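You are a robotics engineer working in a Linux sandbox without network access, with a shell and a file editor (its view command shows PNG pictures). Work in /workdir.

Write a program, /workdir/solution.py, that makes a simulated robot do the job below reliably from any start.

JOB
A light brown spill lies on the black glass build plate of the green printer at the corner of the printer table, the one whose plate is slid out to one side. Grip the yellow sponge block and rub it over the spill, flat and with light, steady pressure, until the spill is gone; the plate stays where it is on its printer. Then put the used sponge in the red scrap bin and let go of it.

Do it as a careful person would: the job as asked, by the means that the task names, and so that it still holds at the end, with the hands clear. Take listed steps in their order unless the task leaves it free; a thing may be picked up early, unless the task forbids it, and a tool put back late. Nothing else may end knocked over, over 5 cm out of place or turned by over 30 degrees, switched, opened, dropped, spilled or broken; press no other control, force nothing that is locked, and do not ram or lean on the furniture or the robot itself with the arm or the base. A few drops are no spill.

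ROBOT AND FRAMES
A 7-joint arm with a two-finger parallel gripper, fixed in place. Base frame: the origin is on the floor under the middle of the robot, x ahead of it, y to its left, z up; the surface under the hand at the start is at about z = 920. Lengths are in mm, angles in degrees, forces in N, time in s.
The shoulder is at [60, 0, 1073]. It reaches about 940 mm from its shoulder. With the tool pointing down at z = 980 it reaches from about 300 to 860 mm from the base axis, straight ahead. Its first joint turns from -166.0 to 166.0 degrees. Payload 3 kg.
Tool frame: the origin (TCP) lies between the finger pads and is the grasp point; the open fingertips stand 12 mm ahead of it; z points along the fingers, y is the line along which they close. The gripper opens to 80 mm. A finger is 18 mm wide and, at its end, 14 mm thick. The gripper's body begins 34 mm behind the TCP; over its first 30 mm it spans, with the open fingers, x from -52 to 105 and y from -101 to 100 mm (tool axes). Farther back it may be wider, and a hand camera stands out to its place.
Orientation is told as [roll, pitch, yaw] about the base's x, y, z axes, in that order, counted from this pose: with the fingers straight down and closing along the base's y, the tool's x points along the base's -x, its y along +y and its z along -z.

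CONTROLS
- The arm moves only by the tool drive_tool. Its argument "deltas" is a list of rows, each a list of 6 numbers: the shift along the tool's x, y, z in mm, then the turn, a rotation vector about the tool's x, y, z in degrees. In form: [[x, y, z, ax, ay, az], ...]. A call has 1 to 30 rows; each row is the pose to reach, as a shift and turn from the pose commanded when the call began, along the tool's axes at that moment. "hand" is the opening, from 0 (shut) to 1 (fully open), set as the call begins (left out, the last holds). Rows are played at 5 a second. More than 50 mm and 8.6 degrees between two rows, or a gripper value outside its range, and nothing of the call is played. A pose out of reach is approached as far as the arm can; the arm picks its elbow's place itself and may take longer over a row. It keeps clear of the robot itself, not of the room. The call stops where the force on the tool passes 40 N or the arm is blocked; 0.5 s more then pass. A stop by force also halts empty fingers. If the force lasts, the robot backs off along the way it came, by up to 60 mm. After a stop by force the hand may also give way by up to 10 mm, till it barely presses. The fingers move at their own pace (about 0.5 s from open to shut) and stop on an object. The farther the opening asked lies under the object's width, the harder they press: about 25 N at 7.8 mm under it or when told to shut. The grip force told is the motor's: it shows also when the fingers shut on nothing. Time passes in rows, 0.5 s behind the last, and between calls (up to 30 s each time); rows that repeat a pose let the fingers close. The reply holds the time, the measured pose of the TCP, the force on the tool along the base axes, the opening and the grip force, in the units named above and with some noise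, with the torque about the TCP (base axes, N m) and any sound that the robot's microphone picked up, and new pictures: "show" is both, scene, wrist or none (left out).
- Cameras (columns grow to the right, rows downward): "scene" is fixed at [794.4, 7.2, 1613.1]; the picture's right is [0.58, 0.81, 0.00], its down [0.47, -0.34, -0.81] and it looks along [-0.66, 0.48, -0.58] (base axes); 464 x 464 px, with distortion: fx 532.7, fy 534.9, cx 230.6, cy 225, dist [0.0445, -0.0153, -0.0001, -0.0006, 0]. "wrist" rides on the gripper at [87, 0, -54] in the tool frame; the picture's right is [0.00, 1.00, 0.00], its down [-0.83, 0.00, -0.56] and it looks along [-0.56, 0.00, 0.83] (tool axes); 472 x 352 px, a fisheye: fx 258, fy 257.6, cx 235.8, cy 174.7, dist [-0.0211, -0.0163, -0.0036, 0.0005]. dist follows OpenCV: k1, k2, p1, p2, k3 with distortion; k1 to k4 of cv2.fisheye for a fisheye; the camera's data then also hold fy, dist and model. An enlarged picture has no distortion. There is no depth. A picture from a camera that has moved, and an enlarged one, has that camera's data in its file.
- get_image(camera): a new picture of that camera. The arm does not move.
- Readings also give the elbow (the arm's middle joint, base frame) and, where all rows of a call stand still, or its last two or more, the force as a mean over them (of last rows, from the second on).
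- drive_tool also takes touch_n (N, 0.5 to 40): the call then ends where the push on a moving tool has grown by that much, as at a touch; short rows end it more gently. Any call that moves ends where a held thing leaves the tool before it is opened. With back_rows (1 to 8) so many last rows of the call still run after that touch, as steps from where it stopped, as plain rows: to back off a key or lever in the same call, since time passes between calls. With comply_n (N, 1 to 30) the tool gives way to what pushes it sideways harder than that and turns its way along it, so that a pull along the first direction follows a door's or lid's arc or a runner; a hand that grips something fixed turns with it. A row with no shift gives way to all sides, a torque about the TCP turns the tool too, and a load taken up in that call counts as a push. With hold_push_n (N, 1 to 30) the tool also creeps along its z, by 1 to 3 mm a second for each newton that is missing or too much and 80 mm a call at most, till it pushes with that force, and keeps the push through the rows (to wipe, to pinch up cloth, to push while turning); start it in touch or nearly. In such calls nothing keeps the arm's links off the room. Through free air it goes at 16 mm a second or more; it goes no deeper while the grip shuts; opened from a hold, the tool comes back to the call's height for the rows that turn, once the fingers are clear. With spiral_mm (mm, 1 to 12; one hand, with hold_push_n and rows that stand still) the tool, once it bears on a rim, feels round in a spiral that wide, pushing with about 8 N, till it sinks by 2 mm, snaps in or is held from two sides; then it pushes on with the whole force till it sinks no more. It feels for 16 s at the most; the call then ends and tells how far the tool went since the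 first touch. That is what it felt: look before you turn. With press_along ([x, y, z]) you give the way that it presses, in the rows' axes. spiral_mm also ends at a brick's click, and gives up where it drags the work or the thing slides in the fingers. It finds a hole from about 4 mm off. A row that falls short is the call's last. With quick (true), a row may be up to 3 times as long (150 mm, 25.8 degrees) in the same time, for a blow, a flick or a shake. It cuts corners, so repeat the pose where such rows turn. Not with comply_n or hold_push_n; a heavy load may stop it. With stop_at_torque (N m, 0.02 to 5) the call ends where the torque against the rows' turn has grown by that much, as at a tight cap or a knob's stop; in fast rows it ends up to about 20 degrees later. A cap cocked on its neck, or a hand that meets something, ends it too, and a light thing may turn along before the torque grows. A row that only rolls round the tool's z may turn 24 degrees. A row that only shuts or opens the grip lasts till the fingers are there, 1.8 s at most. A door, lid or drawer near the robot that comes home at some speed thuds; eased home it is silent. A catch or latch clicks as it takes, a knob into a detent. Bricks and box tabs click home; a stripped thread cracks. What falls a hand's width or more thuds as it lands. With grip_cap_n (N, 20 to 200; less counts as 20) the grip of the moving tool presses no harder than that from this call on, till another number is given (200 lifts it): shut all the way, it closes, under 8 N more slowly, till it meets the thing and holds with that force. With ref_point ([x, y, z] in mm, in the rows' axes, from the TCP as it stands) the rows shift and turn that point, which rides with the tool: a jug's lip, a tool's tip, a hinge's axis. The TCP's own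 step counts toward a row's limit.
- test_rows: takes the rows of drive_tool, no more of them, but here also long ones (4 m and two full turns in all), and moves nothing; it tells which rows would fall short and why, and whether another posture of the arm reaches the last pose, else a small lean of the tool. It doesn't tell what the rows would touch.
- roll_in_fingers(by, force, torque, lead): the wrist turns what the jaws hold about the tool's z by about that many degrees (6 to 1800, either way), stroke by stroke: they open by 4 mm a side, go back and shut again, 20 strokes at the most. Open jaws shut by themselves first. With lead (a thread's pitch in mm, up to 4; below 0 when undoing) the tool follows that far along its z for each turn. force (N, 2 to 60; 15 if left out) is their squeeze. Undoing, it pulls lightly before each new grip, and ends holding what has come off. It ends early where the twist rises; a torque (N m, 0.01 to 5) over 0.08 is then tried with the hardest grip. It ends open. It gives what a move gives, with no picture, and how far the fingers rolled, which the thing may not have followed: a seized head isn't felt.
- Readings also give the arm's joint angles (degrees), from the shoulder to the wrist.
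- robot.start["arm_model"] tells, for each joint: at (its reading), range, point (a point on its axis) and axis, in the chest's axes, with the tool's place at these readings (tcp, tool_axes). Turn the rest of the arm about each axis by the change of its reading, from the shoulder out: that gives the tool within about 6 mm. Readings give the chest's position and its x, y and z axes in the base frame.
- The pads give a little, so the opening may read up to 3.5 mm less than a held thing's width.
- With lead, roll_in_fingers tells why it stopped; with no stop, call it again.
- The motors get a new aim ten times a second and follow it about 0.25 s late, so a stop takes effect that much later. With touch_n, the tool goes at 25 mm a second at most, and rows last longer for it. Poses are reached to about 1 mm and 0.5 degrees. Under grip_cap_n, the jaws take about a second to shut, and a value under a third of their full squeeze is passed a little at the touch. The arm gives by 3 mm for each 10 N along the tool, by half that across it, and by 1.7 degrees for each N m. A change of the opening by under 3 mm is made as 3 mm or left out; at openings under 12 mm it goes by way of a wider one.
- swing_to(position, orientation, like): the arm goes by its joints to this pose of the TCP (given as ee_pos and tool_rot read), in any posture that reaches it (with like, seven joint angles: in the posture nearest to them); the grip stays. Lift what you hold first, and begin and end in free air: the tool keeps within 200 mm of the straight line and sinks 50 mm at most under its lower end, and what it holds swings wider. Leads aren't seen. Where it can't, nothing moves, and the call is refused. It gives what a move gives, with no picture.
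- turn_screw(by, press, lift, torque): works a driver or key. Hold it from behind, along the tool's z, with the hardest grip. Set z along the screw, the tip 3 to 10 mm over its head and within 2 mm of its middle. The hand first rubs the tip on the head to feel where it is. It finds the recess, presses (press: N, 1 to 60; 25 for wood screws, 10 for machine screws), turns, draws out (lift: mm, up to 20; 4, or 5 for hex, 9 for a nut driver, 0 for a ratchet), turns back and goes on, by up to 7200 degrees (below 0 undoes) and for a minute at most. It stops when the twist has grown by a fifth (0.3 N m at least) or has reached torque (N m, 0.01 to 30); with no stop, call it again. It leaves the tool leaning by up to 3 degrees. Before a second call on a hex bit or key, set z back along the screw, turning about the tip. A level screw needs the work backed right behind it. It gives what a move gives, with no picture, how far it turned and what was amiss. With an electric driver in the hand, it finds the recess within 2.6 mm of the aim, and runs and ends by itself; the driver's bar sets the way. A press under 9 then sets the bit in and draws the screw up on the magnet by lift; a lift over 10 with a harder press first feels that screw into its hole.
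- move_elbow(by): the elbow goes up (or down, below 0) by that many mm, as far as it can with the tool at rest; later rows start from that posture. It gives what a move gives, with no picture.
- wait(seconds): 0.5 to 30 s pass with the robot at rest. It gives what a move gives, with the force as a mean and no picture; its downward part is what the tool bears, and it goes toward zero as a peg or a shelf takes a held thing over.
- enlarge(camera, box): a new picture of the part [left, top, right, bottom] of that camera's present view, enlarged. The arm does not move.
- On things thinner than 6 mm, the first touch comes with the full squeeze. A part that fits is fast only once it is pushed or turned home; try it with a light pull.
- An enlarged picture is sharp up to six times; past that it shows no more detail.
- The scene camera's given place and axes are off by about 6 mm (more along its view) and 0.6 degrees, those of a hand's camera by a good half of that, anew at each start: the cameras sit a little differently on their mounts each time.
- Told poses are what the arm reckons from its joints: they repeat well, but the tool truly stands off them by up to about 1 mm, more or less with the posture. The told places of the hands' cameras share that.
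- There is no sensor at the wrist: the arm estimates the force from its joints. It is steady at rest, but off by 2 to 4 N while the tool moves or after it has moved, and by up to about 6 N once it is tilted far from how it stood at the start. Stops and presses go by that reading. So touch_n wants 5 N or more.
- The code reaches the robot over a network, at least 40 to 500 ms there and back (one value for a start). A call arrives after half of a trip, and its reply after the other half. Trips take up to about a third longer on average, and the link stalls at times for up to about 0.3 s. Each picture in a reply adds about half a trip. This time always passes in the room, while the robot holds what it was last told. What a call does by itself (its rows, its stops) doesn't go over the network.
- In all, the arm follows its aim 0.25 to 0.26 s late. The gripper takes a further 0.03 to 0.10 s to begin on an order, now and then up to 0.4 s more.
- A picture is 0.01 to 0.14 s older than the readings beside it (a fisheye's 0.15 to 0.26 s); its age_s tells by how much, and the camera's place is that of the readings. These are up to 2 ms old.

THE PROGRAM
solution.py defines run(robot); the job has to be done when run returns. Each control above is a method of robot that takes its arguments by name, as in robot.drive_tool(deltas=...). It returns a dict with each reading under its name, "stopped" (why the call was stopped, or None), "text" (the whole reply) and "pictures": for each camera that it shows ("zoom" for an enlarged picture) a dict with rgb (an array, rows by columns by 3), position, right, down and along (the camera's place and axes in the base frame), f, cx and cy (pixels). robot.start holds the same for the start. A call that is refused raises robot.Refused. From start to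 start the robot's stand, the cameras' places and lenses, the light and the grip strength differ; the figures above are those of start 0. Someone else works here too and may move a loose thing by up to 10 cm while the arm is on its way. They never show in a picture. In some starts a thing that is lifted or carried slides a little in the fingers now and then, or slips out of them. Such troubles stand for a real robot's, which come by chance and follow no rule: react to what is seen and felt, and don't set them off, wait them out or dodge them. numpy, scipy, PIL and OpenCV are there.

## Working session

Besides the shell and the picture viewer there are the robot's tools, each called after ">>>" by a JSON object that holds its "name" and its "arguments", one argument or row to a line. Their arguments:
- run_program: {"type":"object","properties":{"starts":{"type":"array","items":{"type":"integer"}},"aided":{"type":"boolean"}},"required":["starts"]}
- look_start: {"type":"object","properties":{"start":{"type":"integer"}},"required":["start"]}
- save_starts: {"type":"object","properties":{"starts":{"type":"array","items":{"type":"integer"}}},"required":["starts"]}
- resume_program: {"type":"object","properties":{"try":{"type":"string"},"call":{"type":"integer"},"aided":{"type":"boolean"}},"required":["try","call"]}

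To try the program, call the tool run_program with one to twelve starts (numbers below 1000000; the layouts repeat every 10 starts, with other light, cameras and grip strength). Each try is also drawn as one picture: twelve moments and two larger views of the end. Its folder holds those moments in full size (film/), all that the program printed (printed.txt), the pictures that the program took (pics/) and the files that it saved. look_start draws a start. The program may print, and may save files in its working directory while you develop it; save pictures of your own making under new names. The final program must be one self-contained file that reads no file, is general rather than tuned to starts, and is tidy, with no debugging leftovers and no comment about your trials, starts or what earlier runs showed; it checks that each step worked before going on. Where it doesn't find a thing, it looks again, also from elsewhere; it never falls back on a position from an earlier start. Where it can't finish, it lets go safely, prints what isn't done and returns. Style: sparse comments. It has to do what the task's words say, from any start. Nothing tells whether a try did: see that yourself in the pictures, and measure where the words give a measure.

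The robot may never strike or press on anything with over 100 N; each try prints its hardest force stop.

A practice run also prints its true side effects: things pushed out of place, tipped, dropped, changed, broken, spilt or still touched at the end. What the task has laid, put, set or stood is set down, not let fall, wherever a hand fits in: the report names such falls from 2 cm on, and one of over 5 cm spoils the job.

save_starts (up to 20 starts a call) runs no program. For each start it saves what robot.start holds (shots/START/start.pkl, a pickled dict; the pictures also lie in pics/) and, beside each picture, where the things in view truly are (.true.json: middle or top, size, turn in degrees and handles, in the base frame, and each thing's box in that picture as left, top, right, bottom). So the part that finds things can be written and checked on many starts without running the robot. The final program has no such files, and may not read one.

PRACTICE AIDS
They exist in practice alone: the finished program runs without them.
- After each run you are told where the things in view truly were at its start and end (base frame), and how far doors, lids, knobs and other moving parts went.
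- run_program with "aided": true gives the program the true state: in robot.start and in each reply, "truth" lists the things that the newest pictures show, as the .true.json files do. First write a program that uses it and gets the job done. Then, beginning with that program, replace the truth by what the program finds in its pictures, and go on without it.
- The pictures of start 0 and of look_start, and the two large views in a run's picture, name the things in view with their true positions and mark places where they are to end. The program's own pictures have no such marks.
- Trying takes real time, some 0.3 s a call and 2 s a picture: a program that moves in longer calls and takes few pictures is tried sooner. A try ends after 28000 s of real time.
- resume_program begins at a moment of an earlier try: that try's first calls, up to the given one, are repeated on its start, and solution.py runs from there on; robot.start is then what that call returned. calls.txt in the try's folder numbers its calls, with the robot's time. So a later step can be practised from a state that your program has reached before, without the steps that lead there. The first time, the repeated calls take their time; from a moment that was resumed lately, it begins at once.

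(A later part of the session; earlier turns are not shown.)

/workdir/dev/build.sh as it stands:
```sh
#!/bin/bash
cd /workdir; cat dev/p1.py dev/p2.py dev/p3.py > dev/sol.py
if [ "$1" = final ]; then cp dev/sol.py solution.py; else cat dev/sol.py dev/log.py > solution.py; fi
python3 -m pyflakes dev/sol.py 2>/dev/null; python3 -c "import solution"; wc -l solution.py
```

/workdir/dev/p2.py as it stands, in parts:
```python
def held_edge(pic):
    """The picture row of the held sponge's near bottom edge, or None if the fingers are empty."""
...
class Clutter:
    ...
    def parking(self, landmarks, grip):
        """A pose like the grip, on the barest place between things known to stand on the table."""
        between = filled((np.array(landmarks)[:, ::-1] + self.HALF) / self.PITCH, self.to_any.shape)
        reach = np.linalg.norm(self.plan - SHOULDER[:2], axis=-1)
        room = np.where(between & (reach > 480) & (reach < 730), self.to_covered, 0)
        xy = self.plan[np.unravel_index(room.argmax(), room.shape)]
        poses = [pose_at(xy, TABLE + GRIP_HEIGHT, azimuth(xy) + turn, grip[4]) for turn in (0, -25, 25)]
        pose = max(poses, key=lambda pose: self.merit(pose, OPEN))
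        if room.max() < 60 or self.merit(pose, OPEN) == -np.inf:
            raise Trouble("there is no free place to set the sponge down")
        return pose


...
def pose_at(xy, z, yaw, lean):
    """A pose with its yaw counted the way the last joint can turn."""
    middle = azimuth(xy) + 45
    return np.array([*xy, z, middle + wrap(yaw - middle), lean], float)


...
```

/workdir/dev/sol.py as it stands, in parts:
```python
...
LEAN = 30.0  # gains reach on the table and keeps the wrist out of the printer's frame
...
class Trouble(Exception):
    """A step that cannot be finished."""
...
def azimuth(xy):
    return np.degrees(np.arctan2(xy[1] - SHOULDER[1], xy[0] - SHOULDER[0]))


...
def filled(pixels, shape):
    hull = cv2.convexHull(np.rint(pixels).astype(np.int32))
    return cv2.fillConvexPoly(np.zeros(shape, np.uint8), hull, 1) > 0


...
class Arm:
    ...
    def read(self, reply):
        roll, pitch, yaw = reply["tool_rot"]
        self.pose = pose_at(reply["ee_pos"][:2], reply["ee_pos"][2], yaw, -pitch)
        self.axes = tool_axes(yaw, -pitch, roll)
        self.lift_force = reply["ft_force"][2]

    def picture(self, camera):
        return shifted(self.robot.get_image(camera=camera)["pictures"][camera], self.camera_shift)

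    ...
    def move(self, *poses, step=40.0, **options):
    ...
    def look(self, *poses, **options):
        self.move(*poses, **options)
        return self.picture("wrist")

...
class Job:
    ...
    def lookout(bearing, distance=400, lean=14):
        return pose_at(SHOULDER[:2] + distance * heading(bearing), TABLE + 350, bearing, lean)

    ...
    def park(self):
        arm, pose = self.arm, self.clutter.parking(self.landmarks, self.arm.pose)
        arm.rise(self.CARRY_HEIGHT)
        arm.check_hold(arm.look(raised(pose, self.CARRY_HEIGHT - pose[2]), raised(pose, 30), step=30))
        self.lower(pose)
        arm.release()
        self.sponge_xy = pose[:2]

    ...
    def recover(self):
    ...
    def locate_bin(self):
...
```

```bash
cd /workdir/dev; cat p3.py
```

```text
def spiral(low, high):
    """A path that widens from the middle of a range to its limits, so that the liquid is soaked up, not pushed off."""
    turns = 3 + int((high - low).max() / 14)
    angle = np.linspace(0, 2 * np.pi * turns, 16 * turns + 1)
    width = np.minimum(angle / angle[-1] * 1.25, 1)
    return (low + high) / 2 + (high - low) / 2 * np.column_stack([np.sqrt(width) * np.sin(angle), width * np.cos(angle)])


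# Moving

class Arm:
    def __init__(self, robot):
        self.robot = robot
        self.edge = None  # of the held sponge in the wrist picture, as it was gripped
        self.camera_shift = np.zeros(3)
        self.read(robot.start)

    def read(self, reply):
        roll, pitch, yaw = reply["tool_rot"]
        self.pose = pose_at(reply["ee_pos"][:2], reply["ee_pos"][2], yaw, -pitch)
        self.axes = tool_axes(yaw, -pitch, roll)
        self.lift_force = reply["ft_force"][2]

    def picture(self, camera):
        return shifted(self.robot.get_image(camera=camera)["pictures"][camera], self.camera_shift)

    def drive(self, rows, **options):
        deltas = [[*((row[:3] - self.pose[:3]) @ self.axes),
                   *Rotation.from_matrix(self.axes.T @ tool_axes(*row[3:])).as_rotvec(degrees=True)] for row in rows]
        reply = self.robot.drive_tool(deltas=np.array(deltas).tolist(), **options)
        self.read(reply)
        return reply["stopped"]

    def move(self, *poses, step=40.0, **options):
        rows = [self.pose]
        for pose in poses:
            change = pose - rows[-1]
            count = max(np.linalg.norm(change[:3]) / step, np.linalg.norm(change[3:]) / 7.5, 1)
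            rows += list(np.linspace(rows[-1], pose, int(np.ceil(count)) + 1)[1:])
        for first in range(1, len(rows), 30):
            stopped = self.drive(rows[first:first + 30], **options)
            if stopped and self.edge is not None and held_edge(self.picture("wrist")) is None:
                raise Slipped("the sponge slipped out of the fingers")
            if stopped and np.linalg.norm(self.pose[:3] - rows[first:first + 30][-1][:3]) > 3:
                raise Stopped(f"a move ended early ({stopped})")

    def look(self, *poses, **options):
        self.move(*poses, **options)
        return self.picture("wrist")

    def fingers(self, opening):
        for _ in range(2):
            if not self.drive([self.pose] * 3, hand=opening / 80):
                return

    def check_hold(self, pic, shift=np.inf):
        edge = held_edge(pic)
        if edge is None or abs(edge - self.edge) > shift:
            raise Slipped("the sponge does not stay in place in the fingers")
        return edge

    def rise(self, z, **options):
        """Straight up at first, then also back, since the arm reaches less far higher up."""
        by = z - self.pose[2]
        if by > 0:
            self.move(raised(self.pose, min(by, 35), 3), step=12, **options)
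        if by > 35:
            self.move(raised(self.pose, by - 35, 0.45 * (by - 35) * (radius(self.pose) > 520)), step=30, **options)

    def release(self):
        self.edge = None
        self.fingers(OPEN + 4)


# The job

class Job:
    LOOK_HEIGHT = TABLE + 230
    CARRY_HEIGHT = TABLE + 150

    def __init__(self, robot):
        self.arm = Arm(robot)
        self.wiped = self.binned = False
        self.plate = self.bin = self.clutter = self.overview = self.sponge_xy = None
        self.landmarks = []

    def work(self):
        pics = self.calibrate()
        self.plate = self.survey_plate(pics)
        self.bin = self.find("scrap bin", bin_in, pics)
        self.sponge_xy = self.find("sponge", self.sponge_in, pics).xy
        self.landmarks = [self.plate.xy, self.bin.xy, self.sponge_xy]
        self.overview = self.arm.look(self.lookout(azimuth(np.mean(self.landmarks, axis=0)), 560, 5))
        for _ in range(6):
            try:
                self.take_sponge()
                if not self.wiped:
                    self.wipe()
                self.discard()
            except Slipped as slip:
                print(f"{slip}; taking it again")
                self.recover()
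            if self.binned:
                return
        raise Trouble("the sponge keeps slipping")

    # Looking

    @staticmethod
    def lookout(bearing, distance=400, lean=14):
        return pose_at(SHOULDER[:2] + distance * heading(bearing), TABLE + 350, bearing, lean)

    def find(self, name, see, pics):
        """Looks in the given pictures, then adds new ones from one direction after another."""
        bearings = [90, 55, 20, 105, 0]
        while (thing := see(pics)) is None:
            if not bearings:
                raise Unseen(f"the {name} is nowhere to be seen")
            self.arm.rise(self.LOOK_HEIGHT)
            now, bearing = azimuth(self.arm.pose), bearings.pop(0)
            way = np.linspace(now, bearing, int(abs(bearing - now) // 40) + 2)[1:]
            pics += [self.arm.look(*map(self.lookout, way)), self.arm.picture("scene")]
        return thing

    def calibrate(self):
        """Corrects the hand camera's place and returns the pictures taken on the way."""
        arm = self.arm
        arm.fingers(80)
        tips = arm.pose[:3] + PAD_TIPS @ arm.axes.T
        pics = [arm.picture("wrist"), arm.picture("scene")]
        try:
            arm.camera_shift = self.find("pair of finger pads", lambda pics: see_camera_shift(pics, tips), pics)
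        except Unseen as trouble:
            print(f"{trouble}; taking the hand camera's place as told")
        return [shifted(pic, arm.camera_shift) for pic in pics]

    def survey_plate(self, first_pics):
        middle, _ = self.find("spill", spill_in, first_pics)
        for height, sideways in ((160, 45), (190, 70), (175, 30)):
            yaw = azimuth(middle)
            views = [pose_at(middle[:2] + turned([-105, side], yaw), middle[2] + height, yaw, 15) for side in (sideways, -sideways)]
            self.arm.move(self.lookout(yaw, radius(middle) - 170))
            pics = [self.arm.look(view) for view in views]
            if (spill := spill_in(pics, 8)) and (plate := Plate(pics, *spill)).outlined:
                return plate
        raise Trouble("the spill cannot be made out from close by")

    def sponge_in(self, pics):
        boxes = [see_sponge(pic) for pic in pics]
        on_plate = [see_sponge(pic, self.plate.z) for pic in pics]
        return best_box(boxes + [box for box in on_plate if box and self.plate.holds(box.xy)], 0)

    def view_of(self, xy):
        """The steepest view of a place that the arm reaches without going in under the printer."""
        if self.plate.holds(xy):
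            return self.plate.hover()
        yaw = azimuth(xy)
        views = [pose_at(xy - back * heading(yaw), self.LOOK_HEIGHT, yaw, back / 10) for back in range(0, 240, 40)]
        return next((view for view in views if reachable(view) and radius(view) > 330 and self.plate.is_clear(view)), views[-1])

    def locate_sponge(self):
        for _ in range(3):
            view = self.view_of(self.sponge_xy)
            self.arm.rise(view[2])
            pic = self.arm.look(view)
            sponge = self.sponge_in([pic])
            if sponge and np.linalg.norm(sponge.xy - self.sponge_xy) < 60:
                self.sponge_xy, self.clutter = sponge.xy, Clutter([self.overview, pic])
                return sponge
            self.sponge_xy = (sponge or self.find("sponge", self.sponge_in, [self.arm.picture("scene")])).xy
        raise Trouble("the sponge cannot be made out from close by")

    # Handling the sponge

    def take_sponge(self):
        turned_from, deeper = None, 0
        for _ in range(10):
            sponge = self.locate_sponge()
            missed = turned_from is not None and abs(wrap(sponge.yaw - turned_from, 180)) < 6
            turned_from, deeper = None, (deeper + 6) * missed
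            if sponge.floor > TABLE:
                plan = self.plate.plan_grip(sponge)
            else:
                plan = best_plan([plan_grip(sponge, self.clutter), plan_turn(sponge, self.clutter, deeper)])
            if plan.kind is None:
                raise Trouble("the sponge lies where the hand cannot get at it")
            try:
                poses = self.reach_for(sponge, plan)
                if poses and plan.kind == "turn":
                    self.arm.move(*poses, step=5, touch_n=15)
                    turned_from = sponge.yaw
                elif poses and self.grip():
                    if plan.kind == "wipe":
                        return
                    self.park()
            except Stopped as stop:
                print(f"{stop}; looking again")
                if self.arm.edge is not None:
                    raise
        raise Trouble("the sponge could not be gripped")

    def reach_for(self, sponge, plan):
        """Brings the fingers down to the plan's first pose and returns its poses, unless the sponge has been moved."""
        first = plan.poses[0]
        way = [raised(first, 210, 110)] if sponge.floor == TABLE else []
        pic = self.arm.look(*way, raised(first, 70, 22), hand=0 if plan.kind == "turn" else OPEN / 80)
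        now = see_sponge(pic, sponge.floor)
        if now is None or np.linalg.norm(now.xy - sponge.xy) > 15 or abs(wrap(now.yaw - sponge.yaw, 180)) > 10:
            return None
        # A slanting view is surer across than along.
        across = heading(first[3] + 90)
        poses = [pose + [*(across * (across @ (now.xy - sponge.xy))), 0, 0, 0] for pose in plan.poses]
        self.arm.move(raised(poses[0], 38, 4), poses[0], step=8, touch_n=10)
        return poses

    def grip(self):
        arm = self.arm
        if held_edge(arm.picture("wrist")) is None:
            return False
        arm.fingers(SHUT)
        arm.edge = held_edge(arm.picture("wrist"))
        if arm.edge is None:
            arm.release()
            return False
        arm.rise(max(self.CARRY_HEIGHT, arm.pose[2] + 70))
        arm.edge = arm.check_hold(arm.picture("wrist"))
        return True

    def park(self):
        arm, pose = self.arm, self.clutter.parking(self.landmarks, self.arm.pose)
        arm.rise(self.CARRY_HEIGHT)
        arm.check_hold(arm.look(raised(pose, self.CARRY_HEIGHT - pose[2]), raised(pose, 30), step=30))
        self.lower(pose)
        arm.release()
        self.sponge_xy = pose[:2]

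    def lower(self, pose):
        """Goes down to a pose, or until the sponge is borne before that."""
        try:
            self.arm.move(pose, step=4, touch_n=7)
        except Stopped:
            if self.arm.pose[2] > pose[2] + 22:
                raise

    def recover(self):
        arm = self.arm
        if held_edge(arm.picture("wrist")) is not None:
            try:
                return self.park()
            except Slipped:
                pass
        self.sponge_xy = arm.pose[:2]
        arm.release()
        self.binned = self.wiped and self.lies_in_bin()

    # Wiping

    def feel_plate(self, place):
        """Lowers the sponge on the glass until its edge shows it squashed, and returns the height for rubbing."""
        arm, touch, readings = self.arm, self.plate.z + GRIP_HEIGHT, []
        for z in np.arange(touch + 12, touch - 14, -1.8):
            edge = arm.check_hold(arm.look(self.plate.pose(place, z), step=4, touch_n=10))
            readings.append((arm.pose[2], edge, arm.lift_force))
            heights, edges, forces = np.transpose(readings)
            squash = (edges - np.median(edges[:3])) / EDGE_GAIN
            if len(readings) > 3 and squash[-1] > SQUASH - 1.2:
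                return np.mean((heights + squash)[-2:][squash[-2:] > 1]) - SQUASH
            if forces[-1] - np.median(forces[:3]) > 7:
                return heights[-1] + 2
        raise Trouble("the sponge does not meet the plate")

    def wipe(self):
        arm, plate = self.arm, self.plate
        edge = arm.check_hold(arm.look(plate.hover(), step=30), 16)
        dirt, felt_with, z = plate.spill, np.inf, None
        for _ in range(8):
            low, high = plate.rub_range(dirt)
            middle = (low + high) / 2
            arm.move(plate.pose(middle, plate.z + GRIP_HEIGHT + 20), step=15)
            if abs(edge - felt_with) > 7:
                felt_with, z = edge, self.feel_plate(middle)
            arm.move(*[plate.pose(middle, z)] * 8, step=4, touch_n=10)
            arm.move(*[plate.pose(place, z) for place in [*spiral(low, high), middle]], step=8, touch_n=15)
            arm.move(raised(arm.pose, 20), step=7)
            pics = [arm.look(plate.hover(side), step=20) for side in (25, -25)]
            arm.check_hold(pics[-1])
            residue = np.vstack([plate.residue(pic) for pic in pics])
            if len(residue) == 0:
                self.wiped = True
                return
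            edge = arm.check_hold(pics[-1], 24)
            dirt = residue[(np.abs(residue - residue[0]) < [45, 100]).all(axis=1)]

    # Throwing away

    def over_bin(self, ahead, z):
        yaw = azimuth(self.bin.xy)
        return pose_at(self.bin.xy + ahead * heading(yaw), z, yaw, 0)

    def locate_bin(self):
        self.bin = see_bin(self.arm.picture("scene")) or self.bin
        for _ in range(4):
            pic = self.arm.look(self.over_bin(-35, self.CARRY_HEIGHT), step=30)
            self.arm.check_hold(pic)
            before, found = self.bin, see_bin(pic)
            self.bin = found or self.find("scrap bin", bin_in, [])
            if found and np.linalg.norm(found.xy - before.xy) < 35:
                return
        raise Trouble("the scrap bin cannot be made out from close by")

    def lies_in_bin(self):
        self.arm.rise(self.LOOK_HEIGHT)
        pic = self.arm.look(self.over_bin(30, self.LOOK_HEIGHT))
        self.bin = see_bin(pic) or self.bin
        middles = [np.argwhere(blob).mean(axis=0)[::-1] for blob in blobs(coloured(pic, YELLOW) & open_view(pic), 500)]
        return any(box_distance(on_level(pic, [middle], TABLE + 30)[0], *self.bin[:3]) < -20 for middle in middles)

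    def discard(self):
        """The gripper's body is wider than the bin, so the hand stands upright and lets the sponge's low end touch down."""
        arm = self.arm
        self.locate_bin()
        pose = self.over_bin(18, TABLE + BIN[2] - PALM + 6)
        arm.move(raised(pose, 85), raised(pose, 40), step=15)
        self.lower(pose)
        arm.release()
        self.sponge_xy = pose[:2]
        self.binned = self.lies_in_bin()

    def give_up(self):
        if self.arm.edge is not None:
            try:
                self.park()
            except Slipped:
                self.arm.release()
        self.arm.rise(self.LOOK_HEIGHT)


def run(robot):
    job = Job(robot)
    try:
        job.work()
    except (Trouble, robot.Refused) as trouble:
        print(f"Stopped: {trouble}")
        try:
            job.give_up()
        except (Trouble, robot.Refused) as trouble:
            print(f"Could not draw back: {trouble}")
    print("The spill is wiped up." if job.wiped else "Not done: the spill is not wiped up.")
    print("The sponge is in the scrap bin." if job.binned else "Not done: the sponge is not in the scrap bin.")
```

```bash
cd /workdir/dev; cat inject.py; cat log.py; cat sum.sh; ls ../runs | tail -40
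```

```text
_TABLE = {(279.9, 257.8, 1215.1): 'carry', (411.9, 216.3, 1240.4): 'hover', (340.9, 168.2, 1256.6): 'fetch', (28.4, 469.9, 1191.3): 'tobin', (91.3, 529.9, 1215.7): 'shift', (386.8, 273.6, 1256.3): 'wiping', (-72.9, 396.0, 1257.4): 'lift', (434.6, 297.6, 1183.2): 'nearbin'}
_state = dict(mode=None, done=False, job=None)
_drive2 = Arm.drive
def _inj(self, rows, **o):
    job, mode = _state["job"], _state["mode"]
    frac = None
    if self.edge is not None and not _state["done"]:
        to_plate = np.linalg.norm(rows[-1][:2] - job.plate.xy) < 70
        long = np.linalg.norm(rows[-1][:2] - self.pose[:2]) > 180
        if mode == "carry" and long and to_plate: frac = 0.45
        if mode == "hover" and long and to_plate: frac = 1.0
        if mode == "fetch" and long and not to_plate: frac = 0.4
        if mode == "tobin" and long and job.wiped: frac = 0.35
        if mode == "nearbin" and long and job.wiped: frac = 0.55
        if mode == "wiping" and len(rows) == 30: frac = 0.9
        if mode == "lift" and rows[-1][2] > 1060: frac = 0.7
        if mode == "shift" and long and to_plate:
            _state["done"] = True; self.edge += 40
            job.bin = job.bin._replace(xy=job.bin.xy + [70, 70])
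    if frac is None:
        return _drive2(self, rows, **o)
    _state["done"] = True
    k = max(1, int(frac * len(rows)))
    _drive2(self, rows[:k], **o)
    _lines.append("INJECT " + mode)
    _drive2(self, (rows[k:k + 2] + [rows[min(k + 1, len(rows) - 1)]] * 2), hand=0.8)
    _drive2(self, [self.pose] * 2, hand=0.5)
    return "the held thing left the tool"
Arm.drive = _inj
_init = Job.__init__
def _i(self, robot):
    _init(self, robot); _state["job"] = self; _state["done"] = False
    key = min(_TABLE, key=lambda k: np.linalg.norm(np.subtract(k, robot.start["ee_pos"])))
    _state["mode"] = _TABLE[key]; print("mode", _state["mode"])
Job.__init__ = _i


_drive, _picture = Arm.drive, Arm.picture
_lines = []
def _d(self, rows, **o):
    s = _drive(self, rows, **o)
    _lines.append(f"{len(rows)} to {np.round(rows[-1], 1).tolist()} off {np.round(self.pose - rows[-1], 1).tolist()} Fz {self.lift_force} {o or ''} {s or ''}")
    return s
def _p(self, cam):
    p = _picture(self, cam)
    _lines.append(f"   pic {cam} edge {held_edge(p) if cam == 'wrist' else ''}")
    return p
Arm.drive, Arm.picture = _d, _p
_plate = Plate.__init__
def _pl(self, *a):
    _plate(self, *a)
    _lines.append(f"PLATE {self.xy.round(1)} {self.z:.1f} {self.yaw:.1f} spill {self.spill.ravel().round()} edges {self.edges.ravel().round()} rub {self.rub_range(self.spill).ravel().round()} lim {self.limits.ravel().round()}")
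Plate.__init__ = _pl
_res = Plate.residue
def _r(self, pic):
    r = _res(self, pic); _lines.append(f"RESIDUE {len(r)} {r.mean(0).round() if len(r) else ''}"); return r
Plate.residue = _r
_reach = Job.reach_for
def _rf(self, s, plan):
    _lines.append(f"PLAN {plan.kind} {plan.merit:.0f} sponge {s.xy.round(1)} {s.yaw % 180:.1f} {s.floor} {s.match:.2f}"); return _reach(self, s, plan)
Job.reach_for = _rf
_run = run
def run(robot):
    try:
        _run(robot)
    finally:
        open("log.txt", "w").write("\n".join(_lines) + "\n")
_cal = Job.calibrate
def _c(self):
    r = _cal(self); _lines.append(f"SHIFT {self.arm.camera_shift.round(1)} pics {len(r)}"); return r
Job.calibrate = _c
#!/bin/bash
for d in /workdir/runs/$1_start*; do echo "== $(basename $d)"; grep -E "^(PLATE|PLAN|RESIDUE)|stopped.*(force|block)|short|block|touch[ ,;]" $d/log.txt | sed -E "s/PLATE.*(\] [0-9.]+ [0-9.]+) spill.*edges/PLATE\1/; s/ 920.0//; s/sponge //; s/ +/ /g; s/\.\]/]/g; s/\. / /g" | cut -c1-200 | tr '\n' ';'; echo; grep -E "^30 to" $d/log.txt | awk '{z=$5; for(i=1;i<=NF;i++) if($i=="Fz") f=f" "$(i+1)} END{print "rub z",z,"F",f}'; done
008_start5
009_start5
010_start5
011_start0
012_start21
012_start22
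012_start23
012_start24
013_start21
013_start23
013_start24
013_start25
013_start26
013_start27
014_start28
014_start29
014_start30
014_start31
014_start32
014_start33
014_start34
014_start35
014_start36
014_start37
014_start38
014_start39
015_start39
016_start23
016_start30
016_start31
016_start36
016_start39
017_start1
017_start2
017_start3
017_start4
017_start5
017_start6
017_start7
017_start8
```

```bash
cd /workdir/runs; cat 017_start7/printed.txt; tail -25 017_start7/log.txt | cut -c1-250; ls 017_start7 017_start7/film; for s in 1 2 3 4 5 6 8; do echo == $s; cat 017_start$s/printed.txt | cut -c1-200; grep -E "^(PLAN|RESIDUE|INJECT)" 017_start$s/log.txt; done
```

```text
mode wiping
Stopped: a move ended early (the held thing left the tool)
Not done: the spill is not wiped up.
Not done: the sponge is not in the scrap bin.
   pic wrist edge 198.4
1 to [652.0, 364.3, 1015.6, 55.4, 30.0] off [-0.1, -0.5, 0.0, -0.1, 0.0] Fz -0.6 {'touch_n': 10} 
   pic wrist edge 198.725
1 to [652.0, 364.3, 1013.8, 55.4, 30.0] off [-0.3, 0.9, 0.5, -0.1, 0.0] Fz 0.8 {'touch_n': 10} 
   pic wrist edge 197.0
1 to [652.0, 364.3, 1012.0, 55.4, 30.0] off [0.1, -0.5, -0.1, -0.2, 0.0] Fz 1.2 {'touch_n': 10} 
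   pic wrist edge 201.15
1 to [652.0, 364.3, 1010.2, 55.4, 30.0] off [-0.1, -0.1, 0.2, 0.4, 0.0] Fz 2.2 {'touch_n': 10} 
   pic wrist edge 205.475
1 to [652.0, 364.3, 1008.4, 55.4, 30.0] off [0.5, 0.8, 0.7, -0.1, 0.0] Fz 3.2 {'touch_n': 10} 
   pic wrist edge 209.8
8 to [652.0, 364.3, 1008.1, 55.4, 30.0] off [-0.2, -0.0, -0.2, -0.1, 0.1] Fz 5.8 {'touch_n': 10} 
27 to [656.1, 356.7, 1008.1, 55.4, 30.0] off [0.1, 0.3, -0.1, -0.1, 0.1] Fz 2.9 {'touch_n': 15} 
INJECT wiping
4 to [648.7, 359.6, 1008.1, 55.4, 30.0] off [0.1, -1.1, -0.7, 0.2, 0.0] Fz -0.7 {'hand': 0.8} 
2 to [648.8, 358.5, 1007.4, 55.6, 30.0] off [0.0, 0.0, 0.0, 0.0, 0.0] Fz -0.5 {'hand': 0.5} 
   pic wrist edge 219.05
3 to [646.2, 356.9, 1042.4, 55.6, 30.0] off [-0.2, 0.1, -1.0, 0.0, -0.1] Fz 0.4  
2 to [635.4, 350.5, 1069.0, 55.6, 29.9] off [-0.4, 0.2, 0.3, -0.1, 0.1] Fz -0.3  
14 to [440.0, 570.0, 972.0, 56.3, 30.0] off [0.4, 0.2, 0.5, -0.1, -0.1] Fz -0.6  
   pic wrist edge 212.1
8 to [440.0, 570.0, 942.0, 56.3, 30.0] off [0.0, 0.1, -0.2, -0.0, -0.1] Fz 0.4 {'touch_n': 7} 
3 to [440.0, 570.1, 941.8, 56.3, 29.9] off [-0.1, -0.1, 0.1, 0.0, 0.0] Fz 0.7 {'hand': 0.925} 
3 to [438.2, 567.5, 976.9, 56.3, 29.9] off [-0.0, -0.2, 0.0, -0.1, -0.1] Fz -0.2  
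7 to [395.0, 502.5, 1150.0, 56.2, 29.8] off [0.4, -0.5, -0.2, 0.1, 0.1] Fz 0.5  
017_start7:
calls.txt
film
film.png
log.txt
pics
printed.txt
solution.py

017_start7/film:
00_0s.png
01_5s.png
02_7s.png
03_12s.png
04_21s.png
05_33s.png
06_42s.png
07_56s.png
08_71s.png
09_85s.png
10_93s.png
11_100s.png
== 1
mode carry
the sponge slipped out of the fingers; taking it again
The spill is wiped up.
The sponge is in the scrap bin.
PLAN turn 52 sponge [160.5 841.4] 10.0 920.0 0.96
PLAN wipe 67 sponge [131.4 829.4] 136.5 920.0 0.98
INJECT carry
PLAN wipe 64 sponge [367.1 590.5] 93.6 920.0 0.97
RESIDUE 0 
RESIDUE 0 
== 2
mode hover
the sponge slipped out of the fingers; taking it again
The spill is wiped up.
The sponge is in the scrap bin.
PLAN turn 59 sponge [110.2 837.2] 9.8 920.0 0.97
PLAN wipe 73 sponge [ 90.9 830.4] 153.4 920.0 0.96
INJECT hover
PLAN wipe 0 sponge [597.7 350.2] 58.3 990.5408173482817 0.97
RESIDUE 0 
RESIDUE 0 
== 3
mode fetch
the sponge slipped out of the fingers; taking it again
The spill is wiped up.
The sponge is in the scrap bin.
PLAN turn 19 sponge [ 61.4 889.3] 9.9 920.0 0.98
PLAN turn 2 sponge [ 39.1 881.3] 142.6 920.0 0.97
PLAN fetch 28 sponge [ 27.1 881.9] 120.8 920.0 0.97
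INJECT fetch
PLAN fetch 63 sponge [203.3 727.7] 81.6 920.0 0.98
PLAN wipe 75 sponge [339.9 628.2] 65.4 920.0 0.97
RESIDUE 0 
RESIDUE 0 
== 4
mode tobin
the sponge slipped out of the fingers; taking it again
The spill is wiped up.
The sponge is in the scrap bin.
PLAN turn 48 sponge [159.5 838.1] 9.6 920.0 0.97
PLAN wipe 71 sponge [133.2 830.1] 143.9 920.0 0.97
RESIDUE 0 
RESIDUE 0 
INJECT tobin
PLAN wipe 74 sponge [510.2 338.4] 60.1 920.0 0.95
== 5
mode shift
the sponge does not stay in place in the fingers; taking it again
The spill is wiped up.
The sponge is in the scrap bin.
PLAN turn 58 sponge [110.  837.3] 9.3 920.0 0.97
PLAN wipe 73 sponge [ 88.4 827. ] 145.1 920.0 0.97
PLAN wipe 75 sponge [390.2 570.4] 59.4 920.0 0.95
RESIDUE 0 
RESIDUE 0 
== 6
mode nearbin
the sponge slipped out of the fingers; taking it again
The spill is wiped up.
The sponge is in the scrap bin.
PLAN turn 20 sponge [ 60.6 890.8] 9.9 920.0 0.97
PLAN fetch 46 sponge [ 35.5 878.6] 131.9 920.0 0.97
PLAN wipe 75 sponge [349.1 634.6] 65.2 920.0 0.98
RESIDUE 0 
RESIDUE 0 
INJECT nearbin
PLAN wipe 61 sponge [323.2 397.7] 73.1 920.0 0.96
== 8
mode lift
the sponge slipped out of the fingers; taking it again
The spill is wiped up.
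The sponge is in the scrap bin.
PLAN turn 61 sponge [109.4 842.1] 10.3 920.0 0.95
PLAN wipe 73 sponge [ 82.  826.9] 144.6 920.0 0.97
INJECT lift
PLAN wipe 73 sponge [ 73.5 806.2] 144.1 920.0 0.97
RESIDUE 0 
RESIDUE 0 
```

View /workdir/runs/017_start4/film.png

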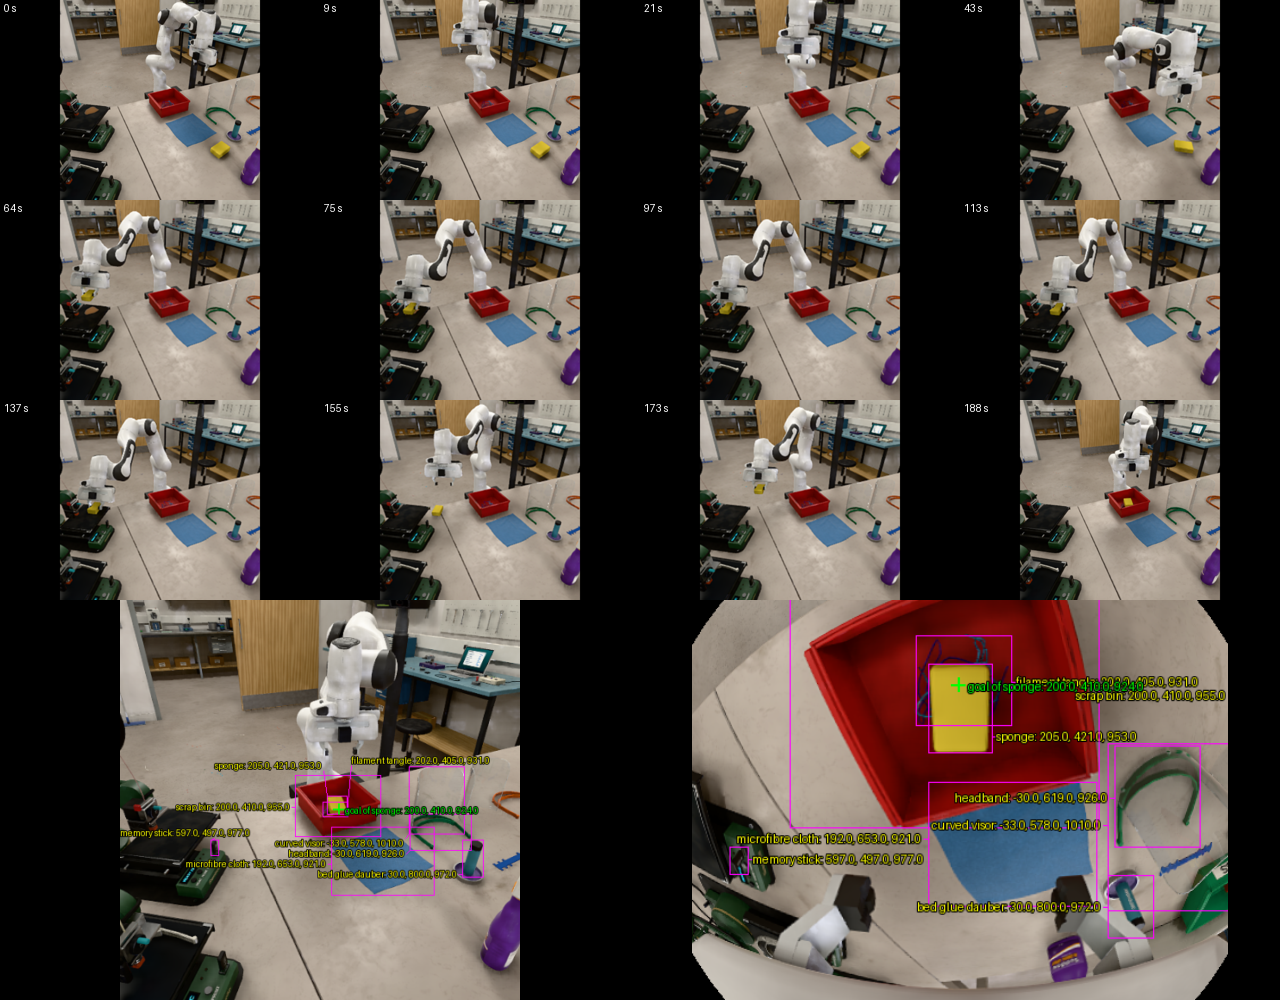

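```bash
cd /workdir/dev; cp p1.py p1.bak; cp p2.py p2.bak; cp p3.py p3.bak
python3 - <<'E'
s=open('p3.py').read()
s=s.replace('''            except Slipped as slip:
                print(f"{slip}; taking it again")
                self.recover()
            if self.binned:
                return
        raise Trouble("the sponge keeps slipping")
''','''            except (Slipped, Stopped) as trouble:
                print(f"{trouble}; taking the sponge again")
                self.recover()
            if self.binned:
                return
        raise Trouble("the sponge could not be brought to the bin")
''')
s=s.replace('''        arm = self.arm
        if held_edge(arm.picture("wrist")) is not None:
            try:
                return self.park()
''','''        """Sets down a sponge that is still held, or else notes where it was lost."""
        arm = self.arm
        if arm.edge is not None and held_edge(arm.picture("wrist")) is not None:
            try:
                return self.park()
''')
s=s.replace('''        self.landmarks = [self.plate.xy, self.bin.xy, self.sponge_xy]
        self.overview = self.arm.look(self.lookout(azimuth(np.mean(self.landmarks, axis=0)), 560, 5))
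''','''        self.landmarks = np.array([self.plate.xy, self.bin.xy, self.sponge_xy])
        self.overview = self.arm.look(self.lookout(azimuth(self.landmarks.mean(axis=0)), 560, 5))
''')
s=s.replace('''        self.plate = self.bin = self.clutter = self.overview = self.sponge_xy = None
        self.landmarks = []
''','''        self.plate = self.bin = self.sponge_xy = self.landmarks = self.overview = self.clutter = None
''')
s=s.replace('''        arm = self.arm
        self.locate_bin()
''','''        arm, midway = self.arm, self.landmarks.mean(axis=0)
        # By way of the open table, where a sponge that slips can be picked up again.
        arm.move(pose_at(midway, self.CARRY_HEIGHT, azimuth(midway), LEAN / 2), step=30)
        self.locate_bin()
''')
s=s.replace('''            except Stopped as stop:
                print(f"{stop}; looking again")
                if self.arm.edge is not None:
                    raise
''','''            except Stopped as stop:
                if self.arm.edge is not None:
                    raise
                print(f"{stop}; looking again")
''')
open('p3.py','w').write(s)
s=open('p2.py').read()
s=s.replace("filled((np.array(landmarks)[:, ::-1] + self.HALF)","filled((landmarks[:, ::-1] + self.HALF)")
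open('p2.py','w').write(s)
E
./build.sh; cd ..; cat dev/inject.py >> solution.py; awk 'length>120' dev/sol.py | wc -l;  awk 'length>120 {print FILENAME": "FNR": "length}' dev/p?.py
```

```text
887 solution.py
8
dev/p2.py: 102: 122
dev/p2.py: 114: 122
dev/p2.py: 229: 128
dev/p2.py: 233: 122
dev/p3.py: 8: 121
dev/p3.py: 142: 132
dev/p3.py: 160: 128
dev/p3.py: 321: 124
```

>>> {"name": "run_program", "arguments": {
  "starts": [7,4,6]
}}

```text
start 7: the program ran to its end; ended at 205 s after 144 calls; force stops 0; side effects: none; picture: runs/018_start7/film.png
truly, at the start (base frame, mm): sponge middle [160.0, 840.0, 934.0]; scrap bin top [200.0, 410.0, 924.0], turned 0.0 degrees; scrap bin middle [200.0, 410.0, 955.0], turned 0.0 degrees; filament tangle middle [201.0, 405.0, 931.0], turned 47.0 degrees; printer one feed wheel middle [706.0, 480.0, 1108.0], turned to -0.0 degrees (shut 0.0, open 360.0); memory stick middle [597.0, 497.0, 977.0], turned -125.0 degrees; printer one idler lever middle [724.0, 482.0, 1130.0], turned to -0.0 degrees (shut 0.0, open 50.0); glass build plate middle [686.0, 402.0, 988.0], turned -125.0 degrees; printer one bed middle [686.0, 402.0, 981.0], slid to 75.0 (shut 0.0, open 75.0); filament spool middle [825.0, 329.0, 1280.0], turned 145.0 degrees
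truly, at the end (base frame, mm): sponge middle [203.0, 424.0, 953.0]; scrap bin top [200.0, 410.0, 924.0], turned 0.0 degrees; scrap bin middle [200.0, 410.0, 955.0], turned 0.0 degrees; filament tangle middle [202.0, 406.0, 931.0], turned 46.0 degrees; curved visor middle [-33.0, 578.0, 1010.0], turned -4.0 degrees; microfibre cloth middle [192.0, 653.0, 921.0], its own corners [[99.0, 543.0, 921.0], [296.0, 558.0, 921.0], [282.0, 756.0, 921.0], [85.0, 741.0, 921.0]], 100% lying open; headband middle [-30.0, 619.0, 926.0], turned -4.0 degrees; memory stick middle [597.0, 497.0, 977.0], turned -125.0 degrees; bed glue dauber middle [30.0, 800.0, 972.0], turned 0.0 degrees
truly, parts that move: printer one feed wheel turns from 0 (shut) to 360 (open) degrees: -0 at the start, -0 to -0 on the way, -0 at the end; printer one idler lever turns from 0 (shut) to 50 (open) degrees: -0 at the start, -0 to -0 on the way, -0 at the end; printer one bed slides from 0 (shut) to 75 (open) mm: 75 at the start, 75 to 75 on the way, 75 at the end; printer one arm slides from 0 (shut) to 62 (open) mm: -0 at the start, -0 to -0 on the way, -0 at the end; printer one lift carriage slides from 0 (shut) to 40 (open) mm: 40 at the start, 40 to 40 on the way, 40 at the end; printer one print button slides from 0 (shut) to 3 (open) mm: -0 at the start, -0 to -0 on the way, -0 at the end; printer one home button slides from 0 (shut) to 3 (open) mm: -0 at the start, -0 to -0 on the way, -0 at the end; printer one heat button slides from 0 (shut) to 3 (open) mm: -0 at the start, -0 to -0 on the way, -0 at the end
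mode wiping
a move ended early (the held thing left the tool); taking the sponge again
The spill is wiped up.
The sponge is in the scrap bin.

start 4: the program ran to its end; ended at 271 s after 153 calls; force stops 0; side effects: printer1 bed was changed; picture: runs/018_start4/film.png
truly, at the start (base frame, mm): sponge middle [160.0, 840.0, 934.0]; scrap bin top [200.0, 410.0, 924.0], turned 0.0 degrees; curved visor middle [-33.0, 578.0, 1010.0], turned -4.0 degrees; headband middle [-30.0, 619.0, 926.0], turned -4.0 degrees; scrap bin middle [200.0, 410.0, 955.0], turned 0.0 degrees; filament tangle middle [201.0, 405.0, 931.0], turned 47.0 degrees; curved visor middle [-208.0, 598.0, 1010.0], turned 3.0 degrees; microfibre cloth middle [192.0, 653.0, 921.0], its own corners [[99.0, 543.0, 921.0], [296.0, 558.0, 921.0], [282.0, 756.0, 921.0], [85.0, 741.0, 921.0]], 100% lying open; bed glue dauber middle [30.0, 800.0, 972.0], turned 0.0 degrees; glue dish middle [30.0, 800.0, 926.0], turned 0.0 degrees
truly, at the end (base frame, mm): sponge middle [539.0, 425.0, 934.0]; scrap bin top [200.0, 410.0, 924.0], turned 0.0 degrees; memory stick middle [597.0, 497.0, 977.0], turned -125.0 degrees; printer one feed wheel middle [706.0, 480.0, 1108.0], turned to -0.0 degrees (shut 0.0, open 360.0); printer one idler lever middle [724.0, 482.0, 1130.0], turned to -0.0 degrees (shut 0.0, open 50.0); glass build plate middle [690.0, 406.0, 988.0], turned -125.0 degrees; printer one bed middle [690.0, 408.0, 981.0], slid to 67.8 (shut 0.0, open 75.0); printer one print button middle [628.0, 525.0, 960.0], slid to -0.0 (shut 0.0, open 3.0); printer one home button middle [644.0, 548.0, 960.0], slid to -0.0 (shut 0.0, open 3.0); printer one heat button middle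 [660.0, 571.0, 960.0], slid to -0.0 (shut 0.0, open 3.0); printer one arm middle [816.0, 356.0, 1105.0], slid to -0.0 (shut 0.0, open 62.0); scrap bin middle [200.0, 410.0, 955.0], turned 0.0 degrees; printer one lift carriage middle [844.0, 357.0, 1106.0], slid to 40.0 (shut 0.0, open 40.0); filament tangle middle [201.0, 405.0, 931.0], turned 47.0 degrees; filament spool middle [825.0, 329.0, 1280.0], turned 145.0 degrees
truly, parts that move: printer one feed wheel turns from 0 (shut) to 360 (open) degrees: -0 at the start, -0 to -0 on the way, -0 at the end; printer one idler lever turns from 0 (shut) to 50 (open) degrees: -0 at the start, -0 to -0 on the way, -0 at the end; printer one arm slides from 0 (shut) to 62 (open) mm: -0 at the start, -0 to -0 on the way, -0 at the end; printer one bed slides from 0 (shut) to 75 (open) mm: 75 at the start, 67.8 to 75 on the way, 67.8 at the end; printer one lift carriage slides from 0 (shut) to 40 (open) mm: 40 at the start, 40 to 40 on the way, 40 at the end; printer one print button slides from 0 (shut) to 3 (open) mm: -0 at the start, -0 to -0 on the way, -0 at the end; printer one home button slides from 0 (shut) to 3 (open) mm: -0 at the start, -0 to -0 on the way, -0 at the end; printer one heat button slides from 0 (shut) to 3 (open) mm: -0 at the start, -0 to -0 on the way, -0 at the end
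mode tobin
the sponge slipped out of the fingers; taking the sponge again
a move ended early (stopped in row 6: the force on the tool changed by as much as was asked; the commanded pose now lies on the row's line, as far along as the tool got); looking again
a move ended early (stopped in row 6: the force on the tool changed by as much as was asked; the commanded pose now lies on the row's line, as far along as the tool got); looking again
a move ended early (stopped in row 7: the force on the tool changed by as much as was asked; the commanded pose now lies on the row's line, as far along as the tool got); looking again
a move ended early (stopped in row 7: the force on the tool changed by as much as was asked; the commanded pose now lies on the row's line, as far along as the tool got); looking again
a move ended early (stopped in row 7: the force on the tool changed by as much as was asked; the commanded pose now lies on the row's line, as far along as the tool got); looking again
a move ended early (stopped in row 6: the force on the tool changed by as much as was asked; the commanded pose now lies on the row's line, as far along as the tool got); looking again
a move ended early (stopped in row 6: the force on the tool changed by as much as was asked; the commanded pose now lies on the row's line, as far along as the tool got); looking again
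a move ended early (stopped in row 6: the force on the tool changed by as much as was asked; the commanded pose now lies on the row's line, as far along as the tool got); looking again
a move ended early (stopped in row 7: the force on the tool changed by as much as was asked; the commanded pose now lies on the row's line, as far along as the tool got); looking again
a move ended early (stopped in row 6: the force on the tool changed by as much as was asked; the commanded pose now lies on the row's line, as far along as the tool got); looking again
Stopped: the sponge could not be gripped
The spill is wiped up.
Not done: the sponge is not in the scrap bin.

start 6: the program ran to its end; ended at 252 s after 151 calls; force stops 0; side effects: printer1 bed was changed; picture: runs/018_start6/film.png
truly, at the start (base frame, mm): sponge middle [60.0, 890.0, 934.0]; scrap bin top [100.0, 460.0, 924.0], turned 0.0 degrees; glass build plate middle [586.0, 452.0, 988.0], turned -125.0 degrees; printer one bed middle [586.0, 452.0, 981.0], slid to 75.0 (shut 0.0, open 75.0); printer one feed wheel middle [606.0, 530.0, 1108.0], turned to -0.0 degrees (shut 0.0, open 360.0); printer one idler lever middle [624.0, 532.0, 1130.0], turned to -0.0 degrees (shut 0.0, open 50.0); printer one arm middle [716.0, 406.0, 1105.0], slid to -0.0 (shut 0.0, open 62.0); filament spool middle [725.0, 379.0, 1280.0], turned 145.0 degrees; memory stick middle [497.0, 547.0, 977.0], turned -125.0 degrees; printer one lift carriage middle [744.0, 407.0, 1106.0], slid to 40.0 (shut 0.0, open 40.0); printer one print button middle [528.0, 575.0, 960.0], slid to -0.0 (shut 0.0, open 3.0); printer one home button middle [544.0, 598.0, 960.0], slid to -0.0 (shut 0.0, open 3.0); printer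 one heat button middle [560.0, 621.0, 960.0], slid to -0.0 (shut 0.0, open 3.0); printer one power switch middle [813.0, 348.0, 973.0], turned to 50.0 degrees (shut 0.0, open 50.0); scrap bin middle [100.0, 460.0, 955.0], turned 0.0 degrees; filament tangle middle [101.0, 455.0, 931.0], turned 47.0 degrees
truly, at the end (base frame, mm): sponge middle [101.0, 474.0, 953.0]; scrap bin top [100.0, 460.0, 924.0], turned 0.0 degrees; scrap bin middle [100.0, 460.0, 955.0], turned 0.0 degrees; filament tangle middle [102.0, 456.0, 931.0], turned 46.0 degrees; curved visor middle [-133.0, 628.0, 1010.0], turned -4.0 degrees; microfibre cloth middle [92.0, 703.0, 921.0], its own corners [[-1.0, 593.0, 921.0], [196.0, 608.0, 921.0], [182.0, 806.0, 921.0], [-15.0, 791.0, 921.0]], 100% lying open; headband middle [-130.0, 669.0, 926.0], turned -4.0 degrees; memory stick middle [497.0, 547.0, 977.0], turned -125.0 degrees; bed glue dauber middle [-70.0, 850.0, 972.0], turned 0.0 degrees
truly, parts that move: printer one bed slides from 0 (shut) to 75 (open) mm: 75 at the start, 66.1 to 75 on the way, 66.1 at the end; printer one feed wheel turns from 0 (shut) to 360 (open) degrees: -0 at the start, -0 to -0 on the way, -0 at the end; printer one idler lever turns from 0 (shut) to 50 (open) degrees: -0 at the start, -0 to -0 on the way, -0 at the end; printer one arm slides from 0 (shut) to 62 (open) mm: -0 at the start, -0 to -0 on the way, -0 at the end; printer one lift carriage slides from 0 (shut) to 40 (open) mm: 40 at the start, 40 to 40 on the way, 40 at the end; printer one print button slides from 0 (shut) to 3 (open) mm: -0 at the start, -0 to -0 on the way, -0 at the end; printer one home button slides from 0 (shut) to 3 (open) mm: -0 at the start, -0 to -0 on the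 way, -0 at the end; printer one heat button slides from 0 (shut) to 3 (open) mm: -0 at the start, -0 to -0 on the way, -0 at the end
mode nearbin
the sponge slipped out of the fingers; taking the sponge again
a move ended early (stopped in row 10: the force on the tool changed by as much as was asked; the commanded pose now lies on the row's line, as far along as the tool got); looking again
a move ended early (stopped in row 10: the force on the tool changed by as much as was asked; the commanded pose now lies on the row's line, as far along as the tool got); looking again
a move ended early (stopped in row 10: the force on the tool changed by as much as was asked; the commanded pose now lies on the row's line, as far along as the tool got); looking again
a move ended early (stopped in row 10: the force on the tool changed by as much as was asked; the commanded pose now lies on the row's line, as far along as the tool got); looking again
The spill is wiped up.
The sponge is in the scrap bin.
```

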